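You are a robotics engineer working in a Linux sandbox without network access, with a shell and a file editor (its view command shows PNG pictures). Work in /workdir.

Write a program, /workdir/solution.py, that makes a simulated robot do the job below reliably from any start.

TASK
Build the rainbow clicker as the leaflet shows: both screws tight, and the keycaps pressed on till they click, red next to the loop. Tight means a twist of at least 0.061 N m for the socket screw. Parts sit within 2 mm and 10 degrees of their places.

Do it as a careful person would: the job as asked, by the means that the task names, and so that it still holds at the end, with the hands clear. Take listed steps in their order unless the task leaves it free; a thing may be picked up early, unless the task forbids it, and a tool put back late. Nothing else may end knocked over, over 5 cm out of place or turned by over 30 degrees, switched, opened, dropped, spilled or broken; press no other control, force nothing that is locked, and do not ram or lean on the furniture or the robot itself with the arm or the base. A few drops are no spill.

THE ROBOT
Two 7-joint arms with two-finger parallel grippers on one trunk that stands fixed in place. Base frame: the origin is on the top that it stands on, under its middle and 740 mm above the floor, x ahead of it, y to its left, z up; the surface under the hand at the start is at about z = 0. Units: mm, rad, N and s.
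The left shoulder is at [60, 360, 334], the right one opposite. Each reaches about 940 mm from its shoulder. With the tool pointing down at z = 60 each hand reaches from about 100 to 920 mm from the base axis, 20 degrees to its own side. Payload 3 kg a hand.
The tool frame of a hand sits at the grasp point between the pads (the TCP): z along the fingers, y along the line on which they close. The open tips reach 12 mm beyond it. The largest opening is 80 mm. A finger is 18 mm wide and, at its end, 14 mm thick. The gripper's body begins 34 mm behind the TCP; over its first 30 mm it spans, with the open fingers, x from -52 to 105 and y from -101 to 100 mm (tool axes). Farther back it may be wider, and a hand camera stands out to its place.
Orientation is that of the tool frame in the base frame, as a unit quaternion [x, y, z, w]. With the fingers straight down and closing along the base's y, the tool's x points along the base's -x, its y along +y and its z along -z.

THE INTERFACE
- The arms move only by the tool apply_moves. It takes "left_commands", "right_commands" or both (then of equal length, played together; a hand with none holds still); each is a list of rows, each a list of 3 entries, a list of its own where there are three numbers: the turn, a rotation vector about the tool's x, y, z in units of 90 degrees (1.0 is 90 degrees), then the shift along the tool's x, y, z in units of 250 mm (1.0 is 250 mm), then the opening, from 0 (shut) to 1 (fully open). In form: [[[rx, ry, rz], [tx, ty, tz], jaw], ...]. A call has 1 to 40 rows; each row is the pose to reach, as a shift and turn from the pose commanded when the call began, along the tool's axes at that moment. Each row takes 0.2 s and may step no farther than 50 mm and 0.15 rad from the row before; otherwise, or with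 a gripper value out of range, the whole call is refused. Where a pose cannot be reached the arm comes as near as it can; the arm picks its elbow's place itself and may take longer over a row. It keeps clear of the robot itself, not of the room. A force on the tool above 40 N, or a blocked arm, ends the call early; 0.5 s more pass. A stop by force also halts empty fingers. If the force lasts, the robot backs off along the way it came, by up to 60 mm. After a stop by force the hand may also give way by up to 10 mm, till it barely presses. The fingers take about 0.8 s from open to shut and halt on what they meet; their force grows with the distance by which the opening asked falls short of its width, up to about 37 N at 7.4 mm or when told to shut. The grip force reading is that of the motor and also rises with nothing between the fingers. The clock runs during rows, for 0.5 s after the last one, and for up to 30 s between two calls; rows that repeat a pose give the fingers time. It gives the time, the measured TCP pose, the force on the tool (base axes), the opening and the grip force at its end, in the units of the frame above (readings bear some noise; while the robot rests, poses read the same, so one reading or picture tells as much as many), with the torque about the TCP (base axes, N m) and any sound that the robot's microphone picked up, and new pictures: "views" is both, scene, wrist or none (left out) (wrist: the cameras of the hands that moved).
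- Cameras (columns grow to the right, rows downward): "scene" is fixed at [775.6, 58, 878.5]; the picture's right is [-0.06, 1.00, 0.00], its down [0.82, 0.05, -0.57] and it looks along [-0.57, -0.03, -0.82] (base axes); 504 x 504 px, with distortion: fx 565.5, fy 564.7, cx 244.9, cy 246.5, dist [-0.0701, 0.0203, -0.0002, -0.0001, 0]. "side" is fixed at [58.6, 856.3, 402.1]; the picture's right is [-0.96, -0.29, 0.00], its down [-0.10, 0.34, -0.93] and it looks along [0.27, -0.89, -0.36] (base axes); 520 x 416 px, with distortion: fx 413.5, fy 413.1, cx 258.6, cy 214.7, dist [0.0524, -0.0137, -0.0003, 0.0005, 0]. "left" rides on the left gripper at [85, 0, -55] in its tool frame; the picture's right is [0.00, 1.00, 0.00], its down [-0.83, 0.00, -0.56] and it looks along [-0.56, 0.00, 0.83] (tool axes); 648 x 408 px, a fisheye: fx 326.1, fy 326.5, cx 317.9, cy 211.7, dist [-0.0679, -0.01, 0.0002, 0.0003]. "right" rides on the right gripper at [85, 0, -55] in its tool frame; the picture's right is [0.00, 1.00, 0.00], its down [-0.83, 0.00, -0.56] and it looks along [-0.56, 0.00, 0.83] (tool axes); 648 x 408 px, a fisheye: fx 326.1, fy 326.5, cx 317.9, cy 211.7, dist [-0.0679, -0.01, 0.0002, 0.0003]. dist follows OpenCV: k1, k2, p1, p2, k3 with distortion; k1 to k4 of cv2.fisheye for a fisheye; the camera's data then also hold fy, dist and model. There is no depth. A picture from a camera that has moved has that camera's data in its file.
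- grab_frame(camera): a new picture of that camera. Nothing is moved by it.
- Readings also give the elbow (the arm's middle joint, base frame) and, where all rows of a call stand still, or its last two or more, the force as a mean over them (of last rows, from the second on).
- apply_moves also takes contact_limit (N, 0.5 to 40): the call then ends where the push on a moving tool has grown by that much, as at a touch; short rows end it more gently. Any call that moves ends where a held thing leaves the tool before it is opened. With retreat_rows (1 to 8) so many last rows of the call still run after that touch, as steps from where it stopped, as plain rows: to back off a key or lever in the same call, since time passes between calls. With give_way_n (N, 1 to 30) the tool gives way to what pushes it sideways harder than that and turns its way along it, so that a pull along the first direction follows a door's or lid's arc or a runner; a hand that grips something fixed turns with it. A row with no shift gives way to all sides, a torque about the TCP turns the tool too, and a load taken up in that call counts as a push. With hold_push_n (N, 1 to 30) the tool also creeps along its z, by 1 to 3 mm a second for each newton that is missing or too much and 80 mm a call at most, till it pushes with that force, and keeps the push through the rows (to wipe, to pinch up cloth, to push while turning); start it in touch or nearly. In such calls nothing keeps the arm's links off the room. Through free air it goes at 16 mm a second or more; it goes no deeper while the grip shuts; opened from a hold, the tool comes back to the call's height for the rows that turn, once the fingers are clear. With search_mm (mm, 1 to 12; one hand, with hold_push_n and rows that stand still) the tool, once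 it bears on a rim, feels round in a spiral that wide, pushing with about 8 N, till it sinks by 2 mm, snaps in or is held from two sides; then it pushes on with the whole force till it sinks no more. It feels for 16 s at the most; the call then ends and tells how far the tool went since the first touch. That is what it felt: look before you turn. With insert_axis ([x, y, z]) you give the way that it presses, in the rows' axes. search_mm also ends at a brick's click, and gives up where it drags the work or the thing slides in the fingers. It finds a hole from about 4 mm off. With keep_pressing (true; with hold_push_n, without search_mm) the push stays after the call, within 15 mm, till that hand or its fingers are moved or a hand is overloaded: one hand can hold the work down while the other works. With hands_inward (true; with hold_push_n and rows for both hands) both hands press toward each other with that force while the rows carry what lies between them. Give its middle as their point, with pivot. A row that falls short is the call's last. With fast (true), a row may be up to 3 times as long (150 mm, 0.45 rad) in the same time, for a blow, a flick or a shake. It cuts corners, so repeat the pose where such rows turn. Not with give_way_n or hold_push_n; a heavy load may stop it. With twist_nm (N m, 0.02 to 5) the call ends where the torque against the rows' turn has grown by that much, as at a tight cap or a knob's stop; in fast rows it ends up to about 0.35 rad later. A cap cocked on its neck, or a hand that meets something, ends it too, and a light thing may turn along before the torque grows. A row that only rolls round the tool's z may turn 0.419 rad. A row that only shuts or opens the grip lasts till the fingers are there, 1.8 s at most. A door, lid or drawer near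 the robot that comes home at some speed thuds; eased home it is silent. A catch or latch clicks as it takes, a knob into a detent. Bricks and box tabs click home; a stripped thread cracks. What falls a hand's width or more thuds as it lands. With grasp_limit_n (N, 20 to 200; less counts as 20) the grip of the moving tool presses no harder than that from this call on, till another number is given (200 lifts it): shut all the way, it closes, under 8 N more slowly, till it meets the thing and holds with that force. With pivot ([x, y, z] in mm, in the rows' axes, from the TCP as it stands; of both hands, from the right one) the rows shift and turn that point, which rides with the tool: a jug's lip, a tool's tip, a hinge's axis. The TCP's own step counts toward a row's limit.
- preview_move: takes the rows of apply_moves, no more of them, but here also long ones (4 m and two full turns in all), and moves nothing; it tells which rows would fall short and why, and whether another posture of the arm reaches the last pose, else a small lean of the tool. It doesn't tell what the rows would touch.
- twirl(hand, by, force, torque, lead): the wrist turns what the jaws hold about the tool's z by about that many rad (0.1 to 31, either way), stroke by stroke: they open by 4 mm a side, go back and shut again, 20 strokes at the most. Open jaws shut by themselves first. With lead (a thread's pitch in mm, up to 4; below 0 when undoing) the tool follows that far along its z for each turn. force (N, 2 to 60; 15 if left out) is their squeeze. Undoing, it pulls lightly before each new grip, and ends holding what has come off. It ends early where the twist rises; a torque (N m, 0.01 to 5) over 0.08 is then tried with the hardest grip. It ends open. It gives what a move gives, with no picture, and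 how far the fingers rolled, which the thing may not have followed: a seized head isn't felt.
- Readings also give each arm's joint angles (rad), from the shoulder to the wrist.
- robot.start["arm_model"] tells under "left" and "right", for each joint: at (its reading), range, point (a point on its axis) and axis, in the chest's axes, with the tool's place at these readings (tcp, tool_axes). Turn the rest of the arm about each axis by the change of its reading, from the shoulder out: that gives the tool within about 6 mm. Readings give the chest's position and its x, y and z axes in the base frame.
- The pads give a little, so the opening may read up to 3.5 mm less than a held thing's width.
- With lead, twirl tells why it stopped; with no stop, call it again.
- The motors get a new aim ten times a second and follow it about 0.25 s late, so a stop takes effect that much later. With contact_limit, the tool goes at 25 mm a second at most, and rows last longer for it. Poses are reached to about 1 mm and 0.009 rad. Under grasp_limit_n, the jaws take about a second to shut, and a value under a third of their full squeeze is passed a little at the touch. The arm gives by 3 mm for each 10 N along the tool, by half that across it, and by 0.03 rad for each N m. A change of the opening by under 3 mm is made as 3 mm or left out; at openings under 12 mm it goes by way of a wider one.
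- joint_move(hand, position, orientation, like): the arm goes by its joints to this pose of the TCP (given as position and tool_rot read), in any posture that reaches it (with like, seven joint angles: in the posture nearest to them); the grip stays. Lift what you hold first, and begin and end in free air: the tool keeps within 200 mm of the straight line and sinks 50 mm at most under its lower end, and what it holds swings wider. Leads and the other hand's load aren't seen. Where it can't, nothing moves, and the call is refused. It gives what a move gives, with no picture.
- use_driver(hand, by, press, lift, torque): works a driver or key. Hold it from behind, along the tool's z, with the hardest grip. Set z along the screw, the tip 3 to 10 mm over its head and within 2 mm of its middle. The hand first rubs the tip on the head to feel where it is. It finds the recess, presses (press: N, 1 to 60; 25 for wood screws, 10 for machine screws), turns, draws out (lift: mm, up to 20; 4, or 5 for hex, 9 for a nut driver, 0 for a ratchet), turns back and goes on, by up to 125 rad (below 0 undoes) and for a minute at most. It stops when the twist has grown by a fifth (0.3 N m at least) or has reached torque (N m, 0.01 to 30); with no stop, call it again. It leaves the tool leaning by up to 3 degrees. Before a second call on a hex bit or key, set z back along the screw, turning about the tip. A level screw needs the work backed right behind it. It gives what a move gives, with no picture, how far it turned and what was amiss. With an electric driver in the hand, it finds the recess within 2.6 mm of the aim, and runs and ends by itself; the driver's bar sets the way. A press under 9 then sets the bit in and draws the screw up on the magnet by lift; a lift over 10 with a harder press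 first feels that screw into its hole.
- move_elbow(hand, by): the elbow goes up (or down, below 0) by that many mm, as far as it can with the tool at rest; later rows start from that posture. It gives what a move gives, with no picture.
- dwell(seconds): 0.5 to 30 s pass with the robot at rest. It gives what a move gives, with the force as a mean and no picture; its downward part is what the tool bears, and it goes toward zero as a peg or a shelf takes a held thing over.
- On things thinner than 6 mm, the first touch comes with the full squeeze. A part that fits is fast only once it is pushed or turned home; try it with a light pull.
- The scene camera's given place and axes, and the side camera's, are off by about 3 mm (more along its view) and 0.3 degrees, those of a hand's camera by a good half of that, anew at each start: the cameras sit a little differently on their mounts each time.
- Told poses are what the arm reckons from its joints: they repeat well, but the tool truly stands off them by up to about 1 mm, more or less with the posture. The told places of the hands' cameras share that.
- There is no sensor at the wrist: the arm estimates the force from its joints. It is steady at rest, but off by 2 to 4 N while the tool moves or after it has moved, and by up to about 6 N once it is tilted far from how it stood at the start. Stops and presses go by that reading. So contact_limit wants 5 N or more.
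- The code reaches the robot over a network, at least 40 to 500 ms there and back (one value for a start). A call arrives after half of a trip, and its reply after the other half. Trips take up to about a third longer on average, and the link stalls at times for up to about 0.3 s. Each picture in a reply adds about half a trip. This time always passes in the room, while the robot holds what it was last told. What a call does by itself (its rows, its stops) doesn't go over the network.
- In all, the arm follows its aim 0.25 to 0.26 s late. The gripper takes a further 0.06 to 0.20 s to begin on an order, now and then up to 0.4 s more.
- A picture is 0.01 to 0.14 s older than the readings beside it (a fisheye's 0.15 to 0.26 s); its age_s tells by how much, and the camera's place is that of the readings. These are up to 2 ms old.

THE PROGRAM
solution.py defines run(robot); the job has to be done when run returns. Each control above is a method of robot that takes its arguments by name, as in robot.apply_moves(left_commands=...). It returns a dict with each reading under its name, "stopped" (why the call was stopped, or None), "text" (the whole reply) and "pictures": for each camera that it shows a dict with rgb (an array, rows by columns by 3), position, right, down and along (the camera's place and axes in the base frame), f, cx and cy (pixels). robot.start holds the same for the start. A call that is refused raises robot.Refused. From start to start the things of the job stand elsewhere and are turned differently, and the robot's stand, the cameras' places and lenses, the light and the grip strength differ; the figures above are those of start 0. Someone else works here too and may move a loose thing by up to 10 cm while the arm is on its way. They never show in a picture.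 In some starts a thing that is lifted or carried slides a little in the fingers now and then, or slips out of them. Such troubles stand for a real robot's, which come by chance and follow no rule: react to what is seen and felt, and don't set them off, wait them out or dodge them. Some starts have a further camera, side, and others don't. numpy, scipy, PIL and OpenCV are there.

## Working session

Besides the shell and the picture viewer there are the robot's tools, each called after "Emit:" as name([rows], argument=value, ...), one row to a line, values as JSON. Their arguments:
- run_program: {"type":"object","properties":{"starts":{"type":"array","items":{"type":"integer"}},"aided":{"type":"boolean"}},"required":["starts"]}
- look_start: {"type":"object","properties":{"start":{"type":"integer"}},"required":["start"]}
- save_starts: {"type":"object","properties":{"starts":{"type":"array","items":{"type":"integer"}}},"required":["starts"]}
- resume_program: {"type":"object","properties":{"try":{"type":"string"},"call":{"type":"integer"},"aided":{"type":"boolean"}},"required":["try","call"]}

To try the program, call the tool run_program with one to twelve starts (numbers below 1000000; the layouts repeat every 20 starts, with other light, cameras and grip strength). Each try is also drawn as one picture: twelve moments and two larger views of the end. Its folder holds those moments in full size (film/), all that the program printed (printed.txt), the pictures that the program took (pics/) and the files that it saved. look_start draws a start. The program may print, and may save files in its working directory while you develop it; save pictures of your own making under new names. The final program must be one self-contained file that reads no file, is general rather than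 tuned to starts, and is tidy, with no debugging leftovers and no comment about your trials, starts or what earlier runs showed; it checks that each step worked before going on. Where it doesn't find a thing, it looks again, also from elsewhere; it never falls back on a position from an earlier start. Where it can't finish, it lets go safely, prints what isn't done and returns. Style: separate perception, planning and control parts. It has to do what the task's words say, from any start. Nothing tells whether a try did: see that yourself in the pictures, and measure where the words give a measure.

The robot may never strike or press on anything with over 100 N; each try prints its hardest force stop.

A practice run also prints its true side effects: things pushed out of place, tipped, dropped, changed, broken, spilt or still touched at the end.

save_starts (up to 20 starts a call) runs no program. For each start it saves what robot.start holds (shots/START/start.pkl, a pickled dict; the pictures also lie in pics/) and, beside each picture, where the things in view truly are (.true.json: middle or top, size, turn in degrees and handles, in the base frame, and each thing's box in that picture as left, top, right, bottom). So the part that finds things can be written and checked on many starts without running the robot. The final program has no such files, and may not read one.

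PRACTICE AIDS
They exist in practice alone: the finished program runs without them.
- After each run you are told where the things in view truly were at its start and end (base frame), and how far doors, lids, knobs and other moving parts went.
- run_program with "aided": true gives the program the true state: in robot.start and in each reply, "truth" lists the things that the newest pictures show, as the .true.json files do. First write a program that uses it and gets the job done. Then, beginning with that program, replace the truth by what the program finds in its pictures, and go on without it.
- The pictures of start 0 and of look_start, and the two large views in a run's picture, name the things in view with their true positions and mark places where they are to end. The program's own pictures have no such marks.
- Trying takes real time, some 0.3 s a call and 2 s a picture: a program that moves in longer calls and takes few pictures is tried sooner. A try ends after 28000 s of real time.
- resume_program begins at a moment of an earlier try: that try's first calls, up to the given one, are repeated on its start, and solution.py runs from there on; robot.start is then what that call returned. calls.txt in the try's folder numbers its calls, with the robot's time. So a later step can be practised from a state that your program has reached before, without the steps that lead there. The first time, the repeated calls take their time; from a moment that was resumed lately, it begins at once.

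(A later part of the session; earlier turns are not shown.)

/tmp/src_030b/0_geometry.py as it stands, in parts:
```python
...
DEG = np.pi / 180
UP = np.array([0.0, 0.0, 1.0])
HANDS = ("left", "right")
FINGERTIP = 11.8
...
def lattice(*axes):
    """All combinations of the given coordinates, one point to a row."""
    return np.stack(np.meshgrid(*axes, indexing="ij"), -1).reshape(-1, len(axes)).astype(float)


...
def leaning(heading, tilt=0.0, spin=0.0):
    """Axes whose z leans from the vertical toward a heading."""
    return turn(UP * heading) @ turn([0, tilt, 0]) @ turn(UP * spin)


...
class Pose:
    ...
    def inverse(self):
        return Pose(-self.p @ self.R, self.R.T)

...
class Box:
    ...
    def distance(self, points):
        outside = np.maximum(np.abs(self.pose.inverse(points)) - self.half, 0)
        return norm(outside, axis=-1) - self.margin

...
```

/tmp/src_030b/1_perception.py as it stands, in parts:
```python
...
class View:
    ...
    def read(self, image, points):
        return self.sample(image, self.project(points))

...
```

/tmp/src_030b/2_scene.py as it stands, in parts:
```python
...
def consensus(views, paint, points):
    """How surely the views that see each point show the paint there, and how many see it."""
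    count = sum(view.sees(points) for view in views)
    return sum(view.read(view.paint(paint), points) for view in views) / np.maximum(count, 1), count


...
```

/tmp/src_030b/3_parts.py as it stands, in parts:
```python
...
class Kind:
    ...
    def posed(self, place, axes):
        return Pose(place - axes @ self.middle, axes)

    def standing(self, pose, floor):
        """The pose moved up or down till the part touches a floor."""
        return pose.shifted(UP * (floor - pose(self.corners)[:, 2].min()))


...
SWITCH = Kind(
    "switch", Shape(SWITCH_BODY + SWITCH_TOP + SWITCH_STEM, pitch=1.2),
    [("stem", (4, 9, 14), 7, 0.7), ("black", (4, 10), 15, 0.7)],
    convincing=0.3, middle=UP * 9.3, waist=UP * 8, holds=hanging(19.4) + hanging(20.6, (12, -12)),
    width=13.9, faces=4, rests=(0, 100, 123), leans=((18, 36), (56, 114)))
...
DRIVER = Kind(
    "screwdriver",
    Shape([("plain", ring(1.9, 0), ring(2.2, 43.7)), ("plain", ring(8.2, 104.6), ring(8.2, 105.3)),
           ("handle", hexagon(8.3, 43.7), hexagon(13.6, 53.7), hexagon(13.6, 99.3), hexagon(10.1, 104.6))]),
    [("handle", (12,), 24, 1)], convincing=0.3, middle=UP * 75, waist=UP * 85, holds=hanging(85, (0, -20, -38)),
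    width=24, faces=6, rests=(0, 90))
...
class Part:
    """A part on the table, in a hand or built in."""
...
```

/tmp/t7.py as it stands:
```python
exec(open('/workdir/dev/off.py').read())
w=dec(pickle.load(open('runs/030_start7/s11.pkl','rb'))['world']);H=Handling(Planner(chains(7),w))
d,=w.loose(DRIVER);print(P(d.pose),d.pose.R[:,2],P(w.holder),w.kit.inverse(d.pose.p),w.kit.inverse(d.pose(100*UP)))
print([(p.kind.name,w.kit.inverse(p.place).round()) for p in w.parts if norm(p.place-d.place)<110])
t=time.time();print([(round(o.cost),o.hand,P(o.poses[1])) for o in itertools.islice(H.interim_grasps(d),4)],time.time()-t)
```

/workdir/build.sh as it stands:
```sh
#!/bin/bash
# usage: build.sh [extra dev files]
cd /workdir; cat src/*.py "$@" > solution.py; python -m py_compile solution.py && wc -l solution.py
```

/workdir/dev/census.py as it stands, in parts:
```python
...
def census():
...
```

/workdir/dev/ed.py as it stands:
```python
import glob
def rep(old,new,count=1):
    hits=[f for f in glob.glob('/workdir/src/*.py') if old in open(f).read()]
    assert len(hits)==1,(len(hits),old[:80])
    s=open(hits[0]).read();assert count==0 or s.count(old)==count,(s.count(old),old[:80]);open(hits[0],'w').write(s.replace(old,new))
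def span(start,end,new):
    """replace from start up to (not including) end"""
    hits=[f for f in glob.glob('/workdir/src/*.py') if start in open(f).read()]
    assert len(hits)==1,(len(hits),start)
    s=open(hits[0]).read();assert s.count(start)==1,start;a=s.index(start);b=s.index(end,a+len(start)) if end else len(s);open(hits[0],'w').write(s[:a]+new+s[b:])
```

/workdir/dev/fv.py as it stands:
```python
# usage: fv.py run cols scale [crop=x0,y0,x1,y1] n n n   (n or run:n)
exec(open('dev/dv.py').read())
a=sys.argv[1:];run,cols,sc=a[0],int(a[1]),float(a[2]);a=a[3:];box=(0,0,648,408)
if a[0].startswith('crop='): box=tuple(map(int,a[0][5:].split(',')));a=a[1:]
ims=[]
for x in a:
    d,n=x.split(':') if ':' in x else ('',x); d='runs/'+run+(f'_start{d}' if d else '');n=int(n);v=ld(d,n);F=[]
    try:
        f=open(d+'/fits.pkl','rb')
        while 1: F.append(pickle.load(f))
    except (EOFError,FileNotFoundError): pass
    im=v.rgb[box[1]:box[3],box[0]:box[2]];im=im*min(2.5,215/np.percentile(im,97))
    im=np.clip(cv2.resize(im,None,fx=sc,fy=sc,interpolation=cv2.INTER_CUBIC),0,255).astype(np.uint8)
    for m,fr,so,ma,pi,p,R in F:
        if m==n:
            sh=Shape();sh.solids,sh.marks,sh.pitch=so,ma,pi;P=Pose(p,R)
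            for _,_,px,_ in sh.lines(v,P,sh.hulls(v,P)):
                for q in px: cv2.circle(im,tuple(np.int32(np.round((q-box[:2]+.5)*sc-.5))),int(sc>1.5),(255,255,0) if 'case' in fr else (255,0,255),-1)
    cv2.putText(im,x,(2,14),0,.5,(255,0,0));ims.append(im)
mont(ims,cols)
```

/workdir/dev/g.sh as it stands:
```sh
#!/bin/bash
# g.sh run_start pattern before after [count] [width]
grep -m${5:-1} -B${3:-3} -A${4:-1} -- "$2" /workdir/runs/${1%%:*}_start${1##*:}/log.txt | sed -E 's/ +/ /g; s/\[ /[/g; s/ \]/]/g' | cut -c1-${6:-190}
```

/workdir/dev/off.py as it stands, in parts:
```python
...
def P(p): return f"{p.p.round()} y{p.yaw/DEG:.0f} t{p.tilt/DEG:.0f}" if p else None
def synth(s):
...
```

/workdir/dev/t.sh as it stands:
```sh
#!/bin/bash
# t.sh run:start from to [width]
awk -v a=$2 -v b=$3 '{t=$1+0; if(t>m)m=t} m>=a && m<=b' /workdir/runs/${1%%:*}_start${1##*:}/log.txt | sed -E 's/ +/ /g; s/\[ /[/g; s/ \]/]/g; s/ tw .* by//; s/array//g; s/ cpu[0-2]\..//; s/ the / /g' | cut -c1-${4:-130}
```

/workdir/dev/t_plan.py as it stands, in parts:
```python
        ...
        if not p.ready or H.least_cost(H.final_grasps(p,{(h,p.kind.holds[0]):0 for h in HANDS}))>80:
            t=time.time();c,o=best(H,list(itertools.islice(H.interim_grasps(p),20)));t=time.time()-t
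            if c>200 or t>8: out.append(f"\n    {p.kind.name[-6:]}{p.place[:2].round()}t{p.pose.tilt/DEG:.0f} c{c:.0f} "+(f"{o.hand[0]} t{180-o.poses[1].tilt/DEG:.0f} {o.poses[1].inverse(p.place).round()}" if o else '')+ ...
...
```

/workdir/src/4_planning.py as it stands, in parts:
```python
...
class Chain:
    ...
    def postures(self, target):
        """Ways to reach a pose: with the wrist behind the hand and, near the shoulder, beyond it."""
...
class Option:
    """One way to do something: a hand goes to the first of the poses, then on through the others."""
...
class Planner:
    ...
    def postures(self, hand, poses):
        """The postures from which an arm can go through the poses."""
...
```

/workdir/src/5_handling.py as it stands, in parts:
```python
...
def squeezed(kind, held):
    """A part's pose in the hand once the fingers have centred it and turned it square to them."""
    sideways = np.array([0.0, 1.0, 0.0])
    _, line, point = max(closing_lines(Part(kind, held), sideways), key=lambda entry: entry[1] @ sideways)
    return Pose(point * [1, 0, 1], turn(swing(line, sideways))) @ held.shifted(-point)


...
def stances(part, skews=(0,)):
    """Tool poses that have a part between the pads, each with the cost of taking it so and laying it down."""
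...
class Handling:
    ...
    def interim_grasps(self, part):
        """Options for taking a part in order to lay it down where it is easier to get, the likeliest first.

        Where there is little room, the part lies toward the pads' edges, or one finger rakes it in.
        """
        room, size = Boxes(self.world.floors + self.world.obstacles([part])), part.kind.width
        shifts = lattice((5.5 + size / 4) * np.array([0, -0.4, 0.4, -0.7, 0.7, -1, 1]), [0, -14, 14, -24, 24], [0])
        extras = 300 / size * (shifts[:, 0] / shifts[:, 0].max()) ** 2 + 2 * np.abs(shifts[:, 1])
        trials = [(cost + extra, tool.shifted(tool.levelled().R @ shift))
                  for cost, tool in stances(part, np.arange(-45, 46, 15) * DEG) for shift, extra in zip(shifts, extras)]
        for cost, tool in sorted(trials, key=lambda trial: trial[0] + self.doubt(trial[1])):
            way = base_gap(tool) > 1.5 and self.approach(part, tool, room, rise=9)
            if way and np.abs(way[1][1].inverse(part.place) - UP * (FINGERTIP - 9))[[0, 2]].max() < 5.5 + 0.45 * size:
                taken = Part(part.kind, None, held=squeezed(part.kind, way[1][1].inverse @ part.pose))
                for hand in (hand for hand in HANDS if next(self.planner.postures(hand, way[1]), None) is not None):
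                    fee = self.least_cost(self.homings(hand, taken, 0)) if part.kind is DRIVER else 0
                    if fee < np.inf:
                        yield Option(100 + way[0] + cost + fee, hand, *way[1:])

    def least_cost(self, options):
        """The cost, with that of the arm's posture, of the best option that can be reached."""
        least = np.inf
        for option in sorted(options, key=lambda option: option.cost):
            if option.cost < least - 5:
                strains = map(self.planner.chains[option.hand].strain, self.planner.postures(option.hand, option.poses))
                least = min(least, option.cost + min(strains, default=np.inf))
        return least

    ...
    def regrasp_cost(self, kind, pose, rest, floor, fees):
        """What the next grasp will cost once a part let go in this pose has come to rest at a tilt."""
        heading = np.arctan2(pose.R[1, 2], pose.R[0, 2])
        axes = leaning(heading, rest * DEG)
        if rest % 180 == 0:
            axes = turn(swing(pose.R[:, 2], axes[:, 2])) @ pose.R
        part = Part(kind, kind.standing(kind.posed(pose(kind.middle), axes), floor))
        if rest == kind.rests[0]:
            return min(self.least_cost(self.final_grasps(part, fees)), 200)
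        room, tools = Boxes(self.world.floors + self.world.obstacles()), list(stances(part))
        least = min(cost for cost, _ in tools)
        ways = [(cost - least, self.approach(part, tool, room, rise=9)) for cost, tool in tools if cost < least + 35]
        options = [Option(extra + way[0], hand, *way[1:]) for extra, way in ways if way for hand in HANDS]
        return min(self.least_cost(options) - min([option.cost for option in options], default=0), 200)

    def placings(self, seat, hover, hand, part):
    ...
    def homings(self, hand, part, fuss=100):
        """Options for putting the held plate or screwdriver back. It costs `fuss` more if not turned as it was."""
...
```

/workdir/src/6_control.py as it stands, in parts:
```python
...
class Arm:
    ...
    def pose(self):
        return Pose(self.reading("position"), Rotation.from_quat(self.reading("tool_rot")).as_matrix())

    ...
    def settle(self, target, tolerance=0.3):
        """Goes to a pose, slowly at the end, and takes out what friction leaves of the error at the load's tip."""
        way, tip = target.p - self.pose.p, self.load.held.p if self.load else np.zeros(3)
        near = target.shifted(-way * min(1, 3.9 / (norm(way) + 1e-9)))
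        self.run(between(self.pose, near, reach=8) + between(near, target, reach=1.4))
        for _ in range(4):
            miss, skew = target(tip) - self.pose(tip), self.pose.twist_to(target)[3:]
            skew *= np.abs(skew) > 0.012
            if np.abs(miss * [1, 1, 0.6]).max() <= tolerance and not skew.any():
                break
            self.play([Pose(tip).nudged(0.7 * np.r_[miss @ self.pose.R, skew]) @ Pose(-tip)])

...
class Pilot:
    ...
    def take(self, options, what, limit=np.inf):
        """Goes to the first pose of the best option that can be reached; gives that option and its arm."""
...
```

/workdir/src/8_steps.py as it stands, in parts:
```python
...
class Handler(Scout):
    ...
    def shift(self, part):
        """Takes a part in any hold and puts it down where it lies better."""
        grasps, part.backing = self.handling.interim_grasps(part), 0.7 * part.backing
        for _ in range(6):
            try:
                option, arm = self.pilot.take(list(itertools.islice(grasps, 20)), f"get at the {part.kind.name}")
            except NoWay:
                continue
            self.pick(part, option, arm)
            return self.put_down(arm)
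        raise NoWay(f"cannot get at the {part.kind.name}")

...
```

View /workdir/pics/a.png

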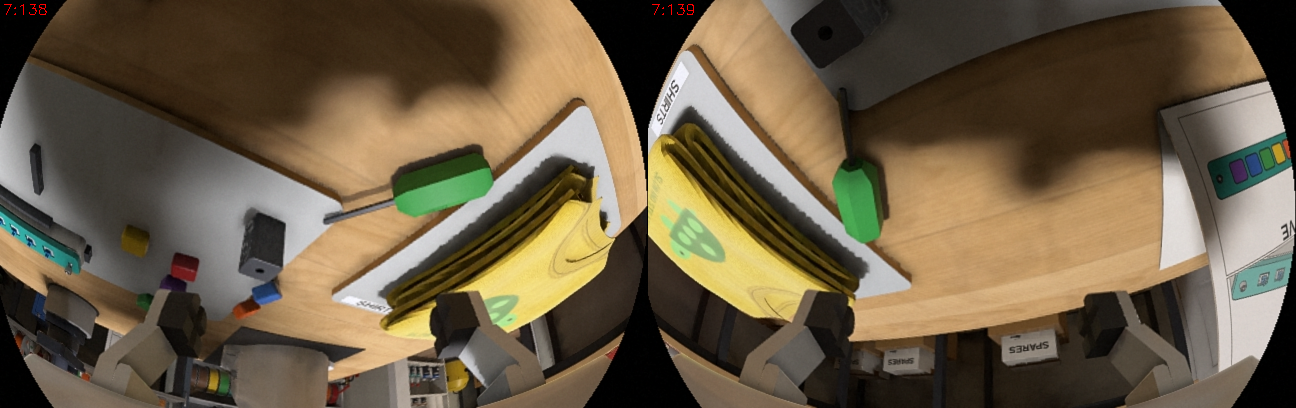

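```bash
cd /workdir && for a in "1 v115" "2 v107" "10 v131" "18 v121"; do set -- $a; echo "== $1"; dev/g.sh 030:$1 "left the tool.* $2" 4 0 1 150 | grep -v SETBACK; done; grep -n "^def fit_driver" -A52 src/3_parts.py
```

```text
== 1
1388.7 spin [-94.1 0.4 7.5] 0.7 -> [-94.2 -0.5 7.2] [-3. -0. 2.] tw 0.0 -0.16 by 4.34 
1399.2 spin [-94.4 0. 7.4] 1.9 -> [-93.4 0.3 7.2] [0. -0. 3.] tw -0.08 -0.01 by 4.35 
1411.5 STOP right the held thing left the tool None [-2.2 0.5 0.5] 0.0
== 2
1266.2 take take the screwdriver left c0 [403.63 -360.66 90.25] y154.7 t177.4 [0.9 1.3 0.7 0.7 -0.7 1.3 0.9] cpu0.1
1267.2 pick v107 d [0.49 -0.29 0.] [0.1 -0. -1.7] ag0.72 es0.64 TRUE [-1.2 0. 0.1] y-85.0 t2
1274.1 grip 23.4 [1.7 0.2 -1.9] 28.1
1278.2 STOP left the held thing left the tool None [0.2 -0.3 -0.3] 0.0
== 10
1552.8 take reach the holder right c-9 [396.04 -193.7 84.3] y-86.1 t179.8 [0.6 -0.1 -0.1 2.8 -0. 0.5 -1.2] cpu0.0
1553.7 fit_driver v131 (array([0., 0., 0.]), array([0., 0., 0.]), 'TRUE [-0.3 -0.3 -1.] y-86.0 t0')
1553.7 stow v131 d [-0.32 0.13 -0.] [0. 0. -2.] ag0.22 es0.84 
1556.2 STOP right the held thing left the tool None [0.9 -1.6 1.2] 0.0
== 18
1251.7 take take the screwdriver left c0 [362.65 -337.23 86.48] y-172.7 t180.0 [-1.5 -1.1 2.4 1.2 0.7 1.2 1.] cpu0.1
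1252.8 pick v121 d [-0.43 0.34 -0.] [0. 0. 2.4] ag0.70 es0.62 TRUE [-0.7 -0. -1.1] y-173.0 t0
1258.0 grip 23.5 [1.6 -1.3 1.9] 35.8
1260.1 STOP left the held thing left the tool None [2.7 -0.9 0.6] 0.0
170:def fit_driver(view, expected):
171-    """The pose of the held screwdriver. One camera can hardly tell how far off it is, so that stays as expected."""
172-    fits = [align([view], DRIVER.shape, expected @ Pose(R=leaning(spin)), (8, 1, 8, 0.01, 0.1, 0.01),
173-                  (12, 10, 8, 6, 4, 3, 2, 2), view.tool.levelled().R) for spin in (0, 30 * DEG)]
174-    pose = max(fits, key=lambda fit: agreement([view], DRIVER.shape, fit)[0] - 0.02 * norm(fit.p - expected.p))
175-    if agreement([view], DRIVER.shape, pose)[0] < DRIVER.convincing:
176-        return None
177-    if norm(pose.p - expected.p) < 5 and norm(expected.twist_to(pose)[3:]) < 3.5 * DEG:
178-        return expected
179-    return along_sight(pose, view.camera.p, expected.p[2]) if abs(pose.p[2] - expected.p[2]) < 8 else pose
180-
181-
182-def fit_tip(view, pose):
183-    """The screwdriver's pose, shifted to where its key stands out against the top plate: across it, then along it."""
184-    red, green, _ = cv2.split(view.smooth)
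185-    along, across, _ = view.tool.levelled().R.T
186-    steps = np.arange(-14, 14.01, 0.1)
187-    scans = view.read(view.smooth, pose(lattice([0], [0], np.arange(0, 18.0)))[:, None] + np.outer(steps, across))
188-    edges = np.sqrt(norm(np.gradient(scans, axis=1), axis=2)).mean(0)
189-    pairs = np.max([np.roll(edges, half) * np.roll(edges, -half) for half in range(18, 24)], 0)
190-    pose = pose.shifted(across * steps[(pairs * (np.abs(steps) < 3.5)).argmax()])
191-    scan = view.read(green - red, pose.p + np.outer([-0.6, 0, 0.6], across)[:, None] + np.outer(steps, along)).mean(0)
192-    rises = scan[10:] - np.maximum.accumulate(scan)[:-10]
193-    return pose.shifted(along * (steps[rises.argmax() + 5] - 1.7))
194-
195-
196-def fit_hold(view, kind, held):
197-    """The pose of a part that was taken in a known hold, or None if it has left that hold."""
198-    expected = view.tool @ held
199-    draw = partial(align, [view], kind.shape, axes=view.tool.levelled().R)
200-    if kind is DRIVER:
201-        return fit_driver(view, expected)
202-    if kind is TOP_PLATE:
203-        pose = draw(sweep([view], PLATE, expected), (3, 1, 1, 0.02, 0.1, 0.02), (6, 4, 3, 2, 2, 1.5))
204-    else:
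205-        pose = draw(expected, (1, 0.2, 1, 1e-3, 1e-3, 1e-3) if kind is SCREW else (3, 1, 0.01, 1e-4, 1e-4, 1e-4))
206-        if norm(pose.p - expected.p) > 2:
207-            return None
208-    glossy = kind in CAPS  # seen from so low, its top mirrors the room
209-    return pose if agreement([view], kind.shape, pose)[0] > (-0.05 if glossy else kind.convincing / 2) else None
210-
211-
212-def fit_plate(views, floor):
213-    """The pose of the top plate wherever it has come to lie, and how well the views bear it out."""
214-    poses = filter(None, [spot_plate(views, floor + height) for height in (6, 10, 15, 22)])
215-    poses = [align(views, PLATE, sweep(views, PLATE, pose), FREE, (8, 6, 4, 3, 2, 2)) for pose in poses]
216-    return max([refit(views, TOP_PLATE, pose) for pose in poses], key=lambda fit: fit[1], default=(None, 0))
217-
218-
219-def fit_part(views, kind, place, world):
220-    """The pose of a part near a place, how well the views bear it out, and whether it lies flat."""
221-    if kind is TOP_PLATE:
222-        return *fit_plate(views, world.floor(place)), True
```

```bash
cd /workdir && grep -n "^def find_cloths" -A26 src/2_scene.py; cat >> /tmp/t7.py <<'EOF'
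for b in w.scenery: print(P(b.pose),b.half,b.margin,b.distance(d.pose(lattice([0],[0],[50,65,85,100]))))
EOF
sed -i 's/^t=time.time();print/#&/' /tmp/t7.py; python /tmp/t7.py; python - <<'EOF'
import sys;sys.path.insert(0,'/workdir/dev')
from census import census
C=census()
print([(s,[(t['name'][:8],[round(x) for x in t['centre']],[round(x) for x in t.get('size',[])]) for t in C[s] if 'shirt' in t['name']][:3]) for s in (0,1,7,10)])
EOF
```

```text
125:def find_cloths(views, kit):
126-    """Boxes round the cloths that lie beside the mat."""
127-    table = kit.p[2] - MAT_THICKNESS
128-    xs, ys, zs = np.arange(0, 700, 8.0), np.arange(-750, 750, 8.0), table + np.arange(10, 100, 10.0)
129-    sure, count = consensus(views, "yellow", lattice(xs, ys, zs))
130-    filled = ((sure > 0.7) & (count >= 2)).reshape(len(xs), len(ys), len(zs))
131-    mask = cv2.morphologyEx(np.uint8(filled[:, :, 1:3].any(2).T), cv2.MORPH_OPEN, np.ones((3, 3)))
132-    boxes = []
133-    for contour in cv2.findContours(mask, cv2.RETR_EXTERNAL, cv2.CHAIN_APPROX_SIMPLE)[0]:
134-        if cv2.contourArea(contour) > 40:
135-            within = cv2.drawContours(np.zeros_like(mask), [contour], 0, 1, -1).T > 0
136-            top = zs[filled[within].mean(0) > 0.15].max() + 5
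137-            centre, size, angle = cv2.minAreaRect(np.float32(contour * 8 + [xs[0], ys[0]]))
138-            half = np.array(size) / 2
139-            boxes.append(Box(Pose([*centre, 0], leaning(angle * DEG)), [*-half, table], [*half, top], 3))
140-    return boxes
141-
142-
[ 393. -243.   12.] y149 t90 [ 0.85 -0.52 -0.  ] [ 366. -210.    8.] y-95 t0 [265.46 164.8    3.77] [310.47 254.1    3.77]
[('screwdriver', array([299., 232.,   4.]))]
[474. 447.  46.] y63 t0 [98.39 78.71 47.5 ] 3 [593.31 599.81 608.94 616.12]
[ 420. -426.   46.] y90 t0 [ 92.  108.   47.5] 3 [61.87 54.07 43.68 35.89]
[627.  99.  93.] y-2 t30 [ 75.  210.  152.5] 6 [163.88 168.87 176.99 183.97]
[(0, [('yellow t', [422, 480, 33], []), ('folded y', [516, -394, 39], [189, 229, 21])]), (1, [('yellow t', [459, 414, 28], []), ('folded y', [431, -464, 34], [189, 229, 21])]), (7, []), (10, [('yellow t', [405, 480, 24], []), ('folded y', [482, -395, 30], [189, 229, 21])])]
```

```bash
cd /workdir && python - <<'EOF'
import sys;sys.path.insert(0,'/workdir/dev')
from census import census
C=census()
for nm in ('yellow t','folded'):
  print([round(t['centre'][2]-([x for x in C[s] if x['name']=='top plate'][0]['centre'][2]-20)) for s in C for t in C[s] if t['name'].startswith(nm)])
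EOF
cat > /tmp/e.py <<'EOF'
import sys; sys.path.insert(0,'dev')
from ed import *
span('    xs, ys, zs = np.arange(0, 700, 8.0)','            centre, size, angle','''    xs, ys = np.arange(0, 700, 8.0), np.arange(-750, 750, 8.0)
    sure, count = consensus(views, "yellow", lattice(xs, ys, [table + 20, table + 30]))
    filled = ((sure > 0.7) & (count >= 2)).reshape(len(xs), len(ys), 2)
    mask = cv2.morphologyEx(np.uint8(filled.any(2).T), cv2.MORPH_OPEN, np.ones((3, 3)))
    boxes = []
    for contour in cv2.findContours(mask, cv2.RETR_EXTERNAL, cv2.CHAIN_APPROX_SIMPLE)[0]:
        if cv2.contourArea(contour) > 40:
''')
rep('[*half, top], 3))','[*half, table + 58], 3))')
rep('''                    if fee < np.inf:
                        yield Option(100 + way[0] + cost + fee, hand, *way[1:])''','''                    yield Option(100 + way[0] + cost + min(fee, 250), hand, *way[1:])''')
EOF
python /tmp/e.py; ./build.sh; sed -i 's/^#t=/t=/; /^for b in w.scen/d' /tmp/t7.py; python /tmp/t7.py
```

```text
[33, 33, 33, 34, 33, 33, 33, 33, 33, 34, 33, 33]
[39, 39, 39, 39, 39, 39, 39, 40, 39, 39]
2442 solution.py
[ 393. -243.   12.] y149 t90 [ 0.85 -0.52 -0.  ] [ 366. -210.    8.] y-95 t0 [265.46 164.8    3.77] [310.47 254.1    3.77]
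[('screwdriver', array([299., 232.,   4.]))]
[(491, 'left', '[ 449. -285.   16.] y-61 t136'), (491, 'right', '[ 449. -285.   16.] y-61 t136'), (497, 'left', '[ 447. -282.   16.] y-61 t136'), (497, 'right', '[ 447. -282.   16.] y-61 t136')] 5.432096719741821
```

```bash
cd /workdir && dev/g.sh 030:10 "missed the switch" 7 0 1 170; dev/g.sh 030:18 "missed the green" 6 0 1 170; dev/g.sh 030:2 "missed the switch" 6 0 1 170; python dev/fv.py 030 3 0.8 10:79 10:80 10:82 18:212 18:213 18:215
```

```text
 819.0 preview no left [173.01 333.21 14.36] y-178.8 t123.0 12 row 10: robot's body; short by 29.0 mm and 0.0 rad; another posture
 819.0 preview no left [173.01 333.21 14.36] y-178.8 t123.0 13 row 11: robot's body; short by 30.0 mm and 0.0 rad; another posture
 828.4 posture left True [0.33 -0.79 -0.62 2.38 -0.43 1.46 -0.09] [-0.51 -0.61 -0. 2.4 -0. 1.35 -0.51] [-0.52 -0.61 0. 2.4 0. 1.35 -0.52]
 828.4 preview no right [174.33 301.78 12.1] y121.2 t132.0 12 row 11: robot's body; short by 11.0 mm and 0.017 rad; no clear post
 832.1 take get at the switch left c237 [176.6 333.29 14.36] y-178.8 t123.0 [-0.3 0.3 0.4 2.9 -0.1 1. 0.1] cpu1.4
 833.1 pick v80 d [0.14 -0.42 0.] [0. -0. 0.5] ag0.60 es0.79 TRUE [-0.7 -0.6 0.1] y-73.0 t0
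 841.4 grip 0.0 [4.1 -0.5 -0.7] 22.0
 841.4 SETBACK missed the switch v80
2469.1 posture right True [-0.52 -0.61 0. 2.4 -0. 1.35 -0.52] [-0.11 -0.58 0.7 2.68 2.63 -0.53 0.75] [-0.07 -0.57 0.69 2.68 2.59 -0.54 0.79]
2469.1 preview no right [162.96 -284.58 16.97] y21.4 t151.0 16 row 13: robot's body; short by 6.0 mm and 0.017 rad; no clear postu
2474.4 posture right True [-0.07 -0.57 0.69 2.68 2.59 -0.54 0.79] [-0.51 -0.61 0. 2.4 -0. 1.35 -0.51] [-0.54 -0.61 0.02 2.4 0.01 1.35 -0.53]
2481.7 take get at the green keycap left c210 [161.49 -281.94 16.97] y36.4 t151.0 [0.8 0.8 0.6 1.9 0.3 0.4 -1.5] cpu2.1
2482.7 pick v213 d [-0.79 -0.52 -0.] [-0.1 -1.6 -2.7] ag0.63 es0.50 TRUE [-0.1 0.5 -0.6] y-83.0 t29
2491.5 grip 0.0 [3.2 -0.4 2.2] 19.5
2491.5 SETBACK missed the green keycap v213
 365.8 fit switch [36, 37] [390.31 -15.21 5.32] y88.0 t0.0 s0.78 True TRUE [-0.3 0.2 0.4] y90.0 t0
 365.8 elbow [-0.2 0.74 0.97 2.22 -1. 0.72 -0.62] [0.68 0.42 0.13 2.29 -0.11 0.43 -1.2]
 374.6 posture right True [-0.15 -0.65 -0.28 2.4 -0.17 1.37 -0.34] [-0.51 -0.61 -0. 2.4 -0. 1.35 -0.51] [-0.52 -0.61 0. 2.4 0. 1.35 -0.52]
 379.4 take take the switch left c0 [390.31 -15.21 24.72] y178.0 t180.0 [0.2 0.5 0.6 2.3 -0.7 0.4 1.3] cpu0.1
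 381.1 pick v38 d [0. 0. 0.] [0. 0. 0.] ag0.03 es0.00 TRUE [-5.3 -51.8 0.4] y98.0 t0
 389.3 grip 0.0 [1.8 2.2 1.4] 20.0
 389.3 SETBACK missed the switch v38
```

View /workdir/pics/a.png

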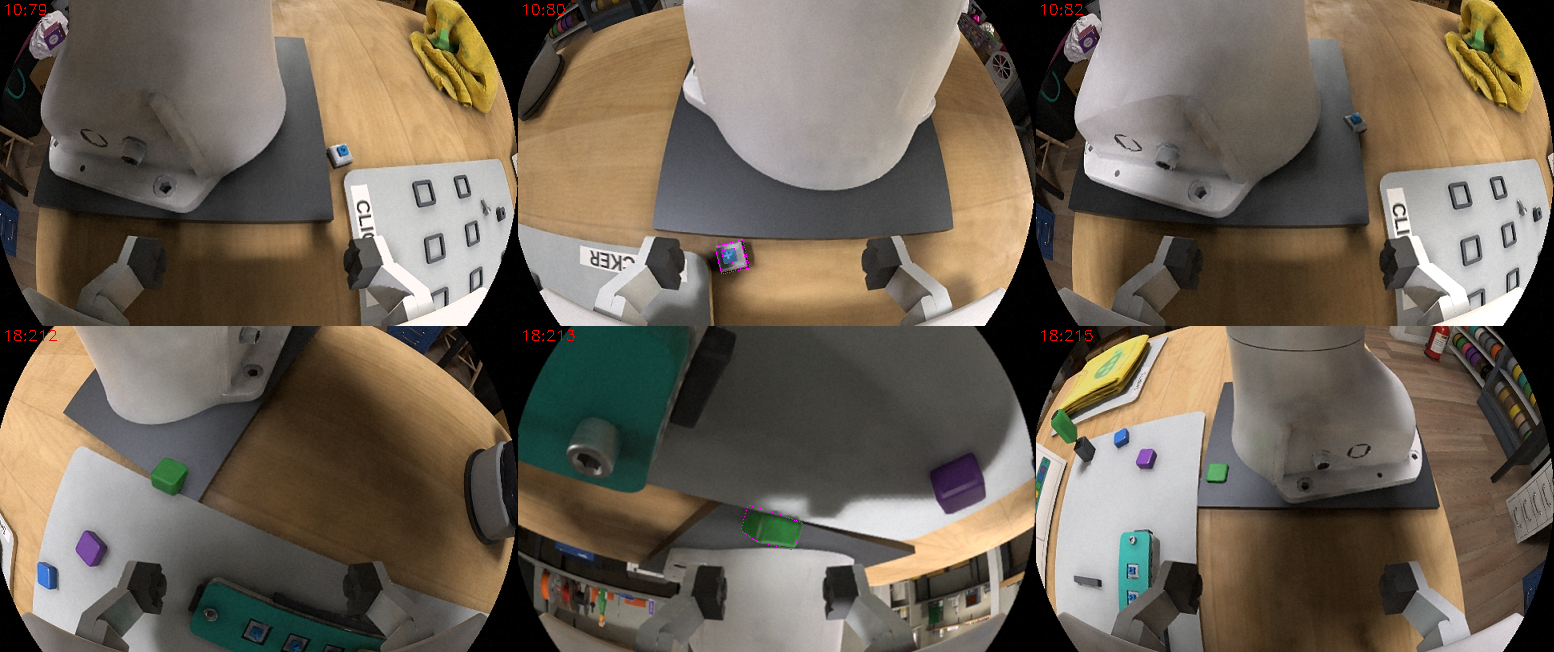

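```bash
cd /workdir && cat > /tmp/e.py <<'EOF'
import sys; sys.path.insert(0,'dev')
from ed import *
span('            if way and np.abs(way[1][1].inverse(part.place)','    def least_cost(','''            if not way:
                continue
            extra, poses, opening = way
            overhang = np.abs(poses[1].inverse(part.place) - UP * (FINGERTIP - 9))[[0, 2]].max() - 5.5
            taken = Part(part.kind, None, held=squeezed(part.kind, poses[1].inverse @ part.pose))
            for hand in HANDS:
                if overhang < 0.45 * size and next(self.planner.postures(hand, poses), None) is not None:
                    fee = min(self.least_cost(self.homings(hand, taken, 0)), 250) if part.kind is DRIVER else 0
                    yield Option(100 + cost + extra + 12 * max(0, overhang) + fee, hand, poses, opening)

''')
rep('''        for _ in range(6):
            try:
                option, arm = self.pilot.take(list(itertools.islice(grasps, 20))''','''        for _ in range(4):
            try:
                option, arm = self.pilot.take(list(itertools.islice(grasps, 30))''')
EOF
python /tmp/e.py; ./build.sh; sed -i 's/interim_grasps(p),20/interim_grasps(p),30/' dev/t_plan.py; (python dev/t_plan.py 0 1 2 3 4 5 6 7 8 9 > /tmp/a.txt & python dev/t_plan.py 10 11 12 13 14 15 16 17 18 19 > /tmp/b.txt; wait); cat /tmp/a.txt /tmp/b.txt; dev/t.sh 030:7 150 420 150 | grep -E "fit |get at|lay the|grip" | head -24
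```

```text
2446 solution.py
0 r t0 c0 n4 c33 5s | r t0 c3 n4 c36 2s |
1 l t0 c17 n4 c39 3s | l t0 c11 n4 c33 4s | 
    switch[285. 281.]t123 c202 r t0 [-2.  0.  6.] 1s 
    keycap[ 155. -286.]t0 c228 l t29 [ 2.  0. 13.] 1s
2 r t0 c8 n4 c36 3s | l t0 c30 n4 c36 5s | 
    keycap[ 196. -377.]t0 c211 r t48 [-9.  0. 11.] 1s
3 r t0 c1 n4 c33 2s | l t0 c25 n4 c34 5s |
4 l t0 c18 n4 c34 3s | l t0 c16 n4 c33 4s |
5 r t0 c4 n4 c33 4s | l t0 c6 n4 c33 3s | 
    switch[278. 343.]t100 c214 l t48 [-4. -1. 10.] 2s
6 l t0 c32 n4 c56 4s | l t0 c9 n4 c33 4s |
7 r t0 c6 n4 c33 4s | l t0 c6 n4 c33 2s | 
    switch[179. 222.]t123 c271 r t15 [2. 0. 8.] 5s
8 r t0 c2 n4 c33 4s | r t0 c4 n4 c34 3s | 
    screw[530. 255.]t80 c217 r t44 [-7.  0. 10.] 57s
9 r t0 c4 n4 c33 4s | l t0 c7 n4 c33 3s |
10 r t0 c2 n4 c33 5s | l t0 c6 n4 c33 3s | 
    switch[149. 259.]t123 c342 l t48 [-9.  0. 11.] 10s 
    switch[169. 309.]t0 c264 r t29 [  1. -14.  10.] 1s
11 r t0 c1 n4 c33 3s | r t0 c9 n4 c40 3s |
12 r t20 c0 n1 c134 1s | r t0 c0 n4 c33 3s | 
    switch[150. 413.]t0 c244 l t57 [ 1.  0. 11.] 0s
13 r t0 c45 n4 c57 3s | l t38 c23 n2 c72 3s | 
    keycap[ 177. -413.]t24 c210 r t48 [-6. 14.  8.] 2s
14 r t0 c4 n4 c33 5s | l t0 c6 n4 c33 3s |
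15 r t0 c4 n4 c33 3s | l t0 c10 n4 c33 3s |
16 r t0 c2 n4 c33 5s | r t0 c5 n4 c35 2s | 
    switch[169. 320.]t123 c282 r t29 [ 1. -0. 13.] 1s
17 r t0 c2 n4 c33 5s | r t0 c6 n4 c36 3s |
18 l t0 c21 n4 c33 1s | l t20 c13 n2 c75 3s | 
    keycap[ 153. -288.]t34 c239 l t30 [ 1. -0. 11.] 3s
19 r t0 c30 n4 c33 4s | l t0 c7 n4 c33 3s | 
    screw[431.  73.]t80 c190 r t0 [ 4. -2.  9.] 17s
 168.3 fit switch [23, 24] [186.43 219.47 11.55] y-21.0 t123.0 s0.39 True TRUE [-0.2 -0.3 -0.5] y-111.0 t123
 181.7 fit switch [23, 24, 25] [186.47 219.51 11.55] y-21.2 t123.0 s0.45 True TRUE [-0.2 -0.3 -0.5] y-111.0 t123
 200.8 take get at switch left c191 [180.35 221.89 14.22] y158.8 t165.0 [0.9 0.4 -0.3 2.7 -2.7 -0.4 -3.4] cpu4.9
 208.4 grip 14.9 [1.2 -2.3 0.9] 30.2
 257.9 fit switch [27, 28] [401.47 111.07 19.55] y119.6 t123.0 s0.74 True TRUE [0.7 0.7 -0.5] y31.0 t123
 261.2 take get at switch left c192 [404.86 105.12 22.22] y119.6 t165.0 [1. 0.4 -0.3 2.4 0. 0.6 -0.4]
 267.3 grip 14.9 [1.1 -3.1 1.1] 29.7
 289.2 fit switch [30, 31] [394.46 111.25 16.52] y148.7 t100.0 s0.76 True TRUE [0.7 0.5 -0.9] y60.0 t100
 294.4 take get at switch left c185 [401.32 107.08 22.22] y148.7 t165.0 [1.1 0.4 -0.4 2.4 0.3 0.6 -0.1]
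 301.8 grip 14.9 [0. -1.8 3.1] 30.2
 322.5 fit switch [33, 34] [367.65 -124.58 16.53] y-147.8 t100.0 s0.67 True TRUE [0.6 0.7 -0.9] y121.0 t100
 335.7 take get at switch right c147 [375.88 -119.41 23.23] y-147.8 t136.0 [-0. 0.7 0.6 2.1 -0.3 1.3 0.3]
 343.2 grip 14.9 [-1.6 1.1 -2.] 29.9
 374.9 fit switch [36, 37] [377.71 -116.01 7.74] y58.3 t0.0 s0.68 True TRUE [-0.7 0. -0.] y-32.0 t0
 382.4 grip 13.0 [-0.8 0.3 -0.5] 30.5
 413.8 fit switch [41, 42] [287.87 385.02 -0.26] y44.9 t0.0 s0.58 True TRUE [0.1 -0. -0.] y133.0 t0
```

```bash
cd /workdir && cat > /tmp/e.py <<'EOF'
import sys; sys.path.insert(0,'dev')
from ed import *
rep('''        options = [Option(extra + way[0], hand, *way[1:]) for extra, way in ways if way for hand in HANDS]
        return min(self.least_cost(options) - min([option.cost for option in options], default=0), 200)
''','''        options = [Option(2 * extra, hand, *way[1:]) for extra, way in ways if way for hand in HANDS]
        return min(self.least_cost(options), 200)
''')
EOF
python /tmp/e.py; ./build.sh dev/hooks.py; cat > /tmp/t7.py <<'EOF'
exec(open('/workdir/dev/off.py').read())
w,H=synth(7)
for t in (123,100):
    p=Part(SWITCH,SWITCH.standing(SWITCH.posed(np.array([330,-100,0.]),leaning(0,t*DEG)),w.kit.p[2]))
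    print(t,sorted({(round(c),round(180-x.tilt/DEG),round(x.yaw/DEG)) for c,x in stances(p)})[:8])
EOF
python /tmp/t7.py
```

```text
2598 solution.py
123 [(76, 0, 180), (77, 0, 0), (78, 15, 0), (79, 15, 0), (79, 15, 180), (79, 29, 0), (80, 30, 180), (81, 15, 180)]
100 [(34, 29, 0), (36, 44, 180), (36, 48, 180), (43, 52, 180), (51, 57, 180), (70, 0, 0), (70, 0, 180), (72, 15, 0)]
```

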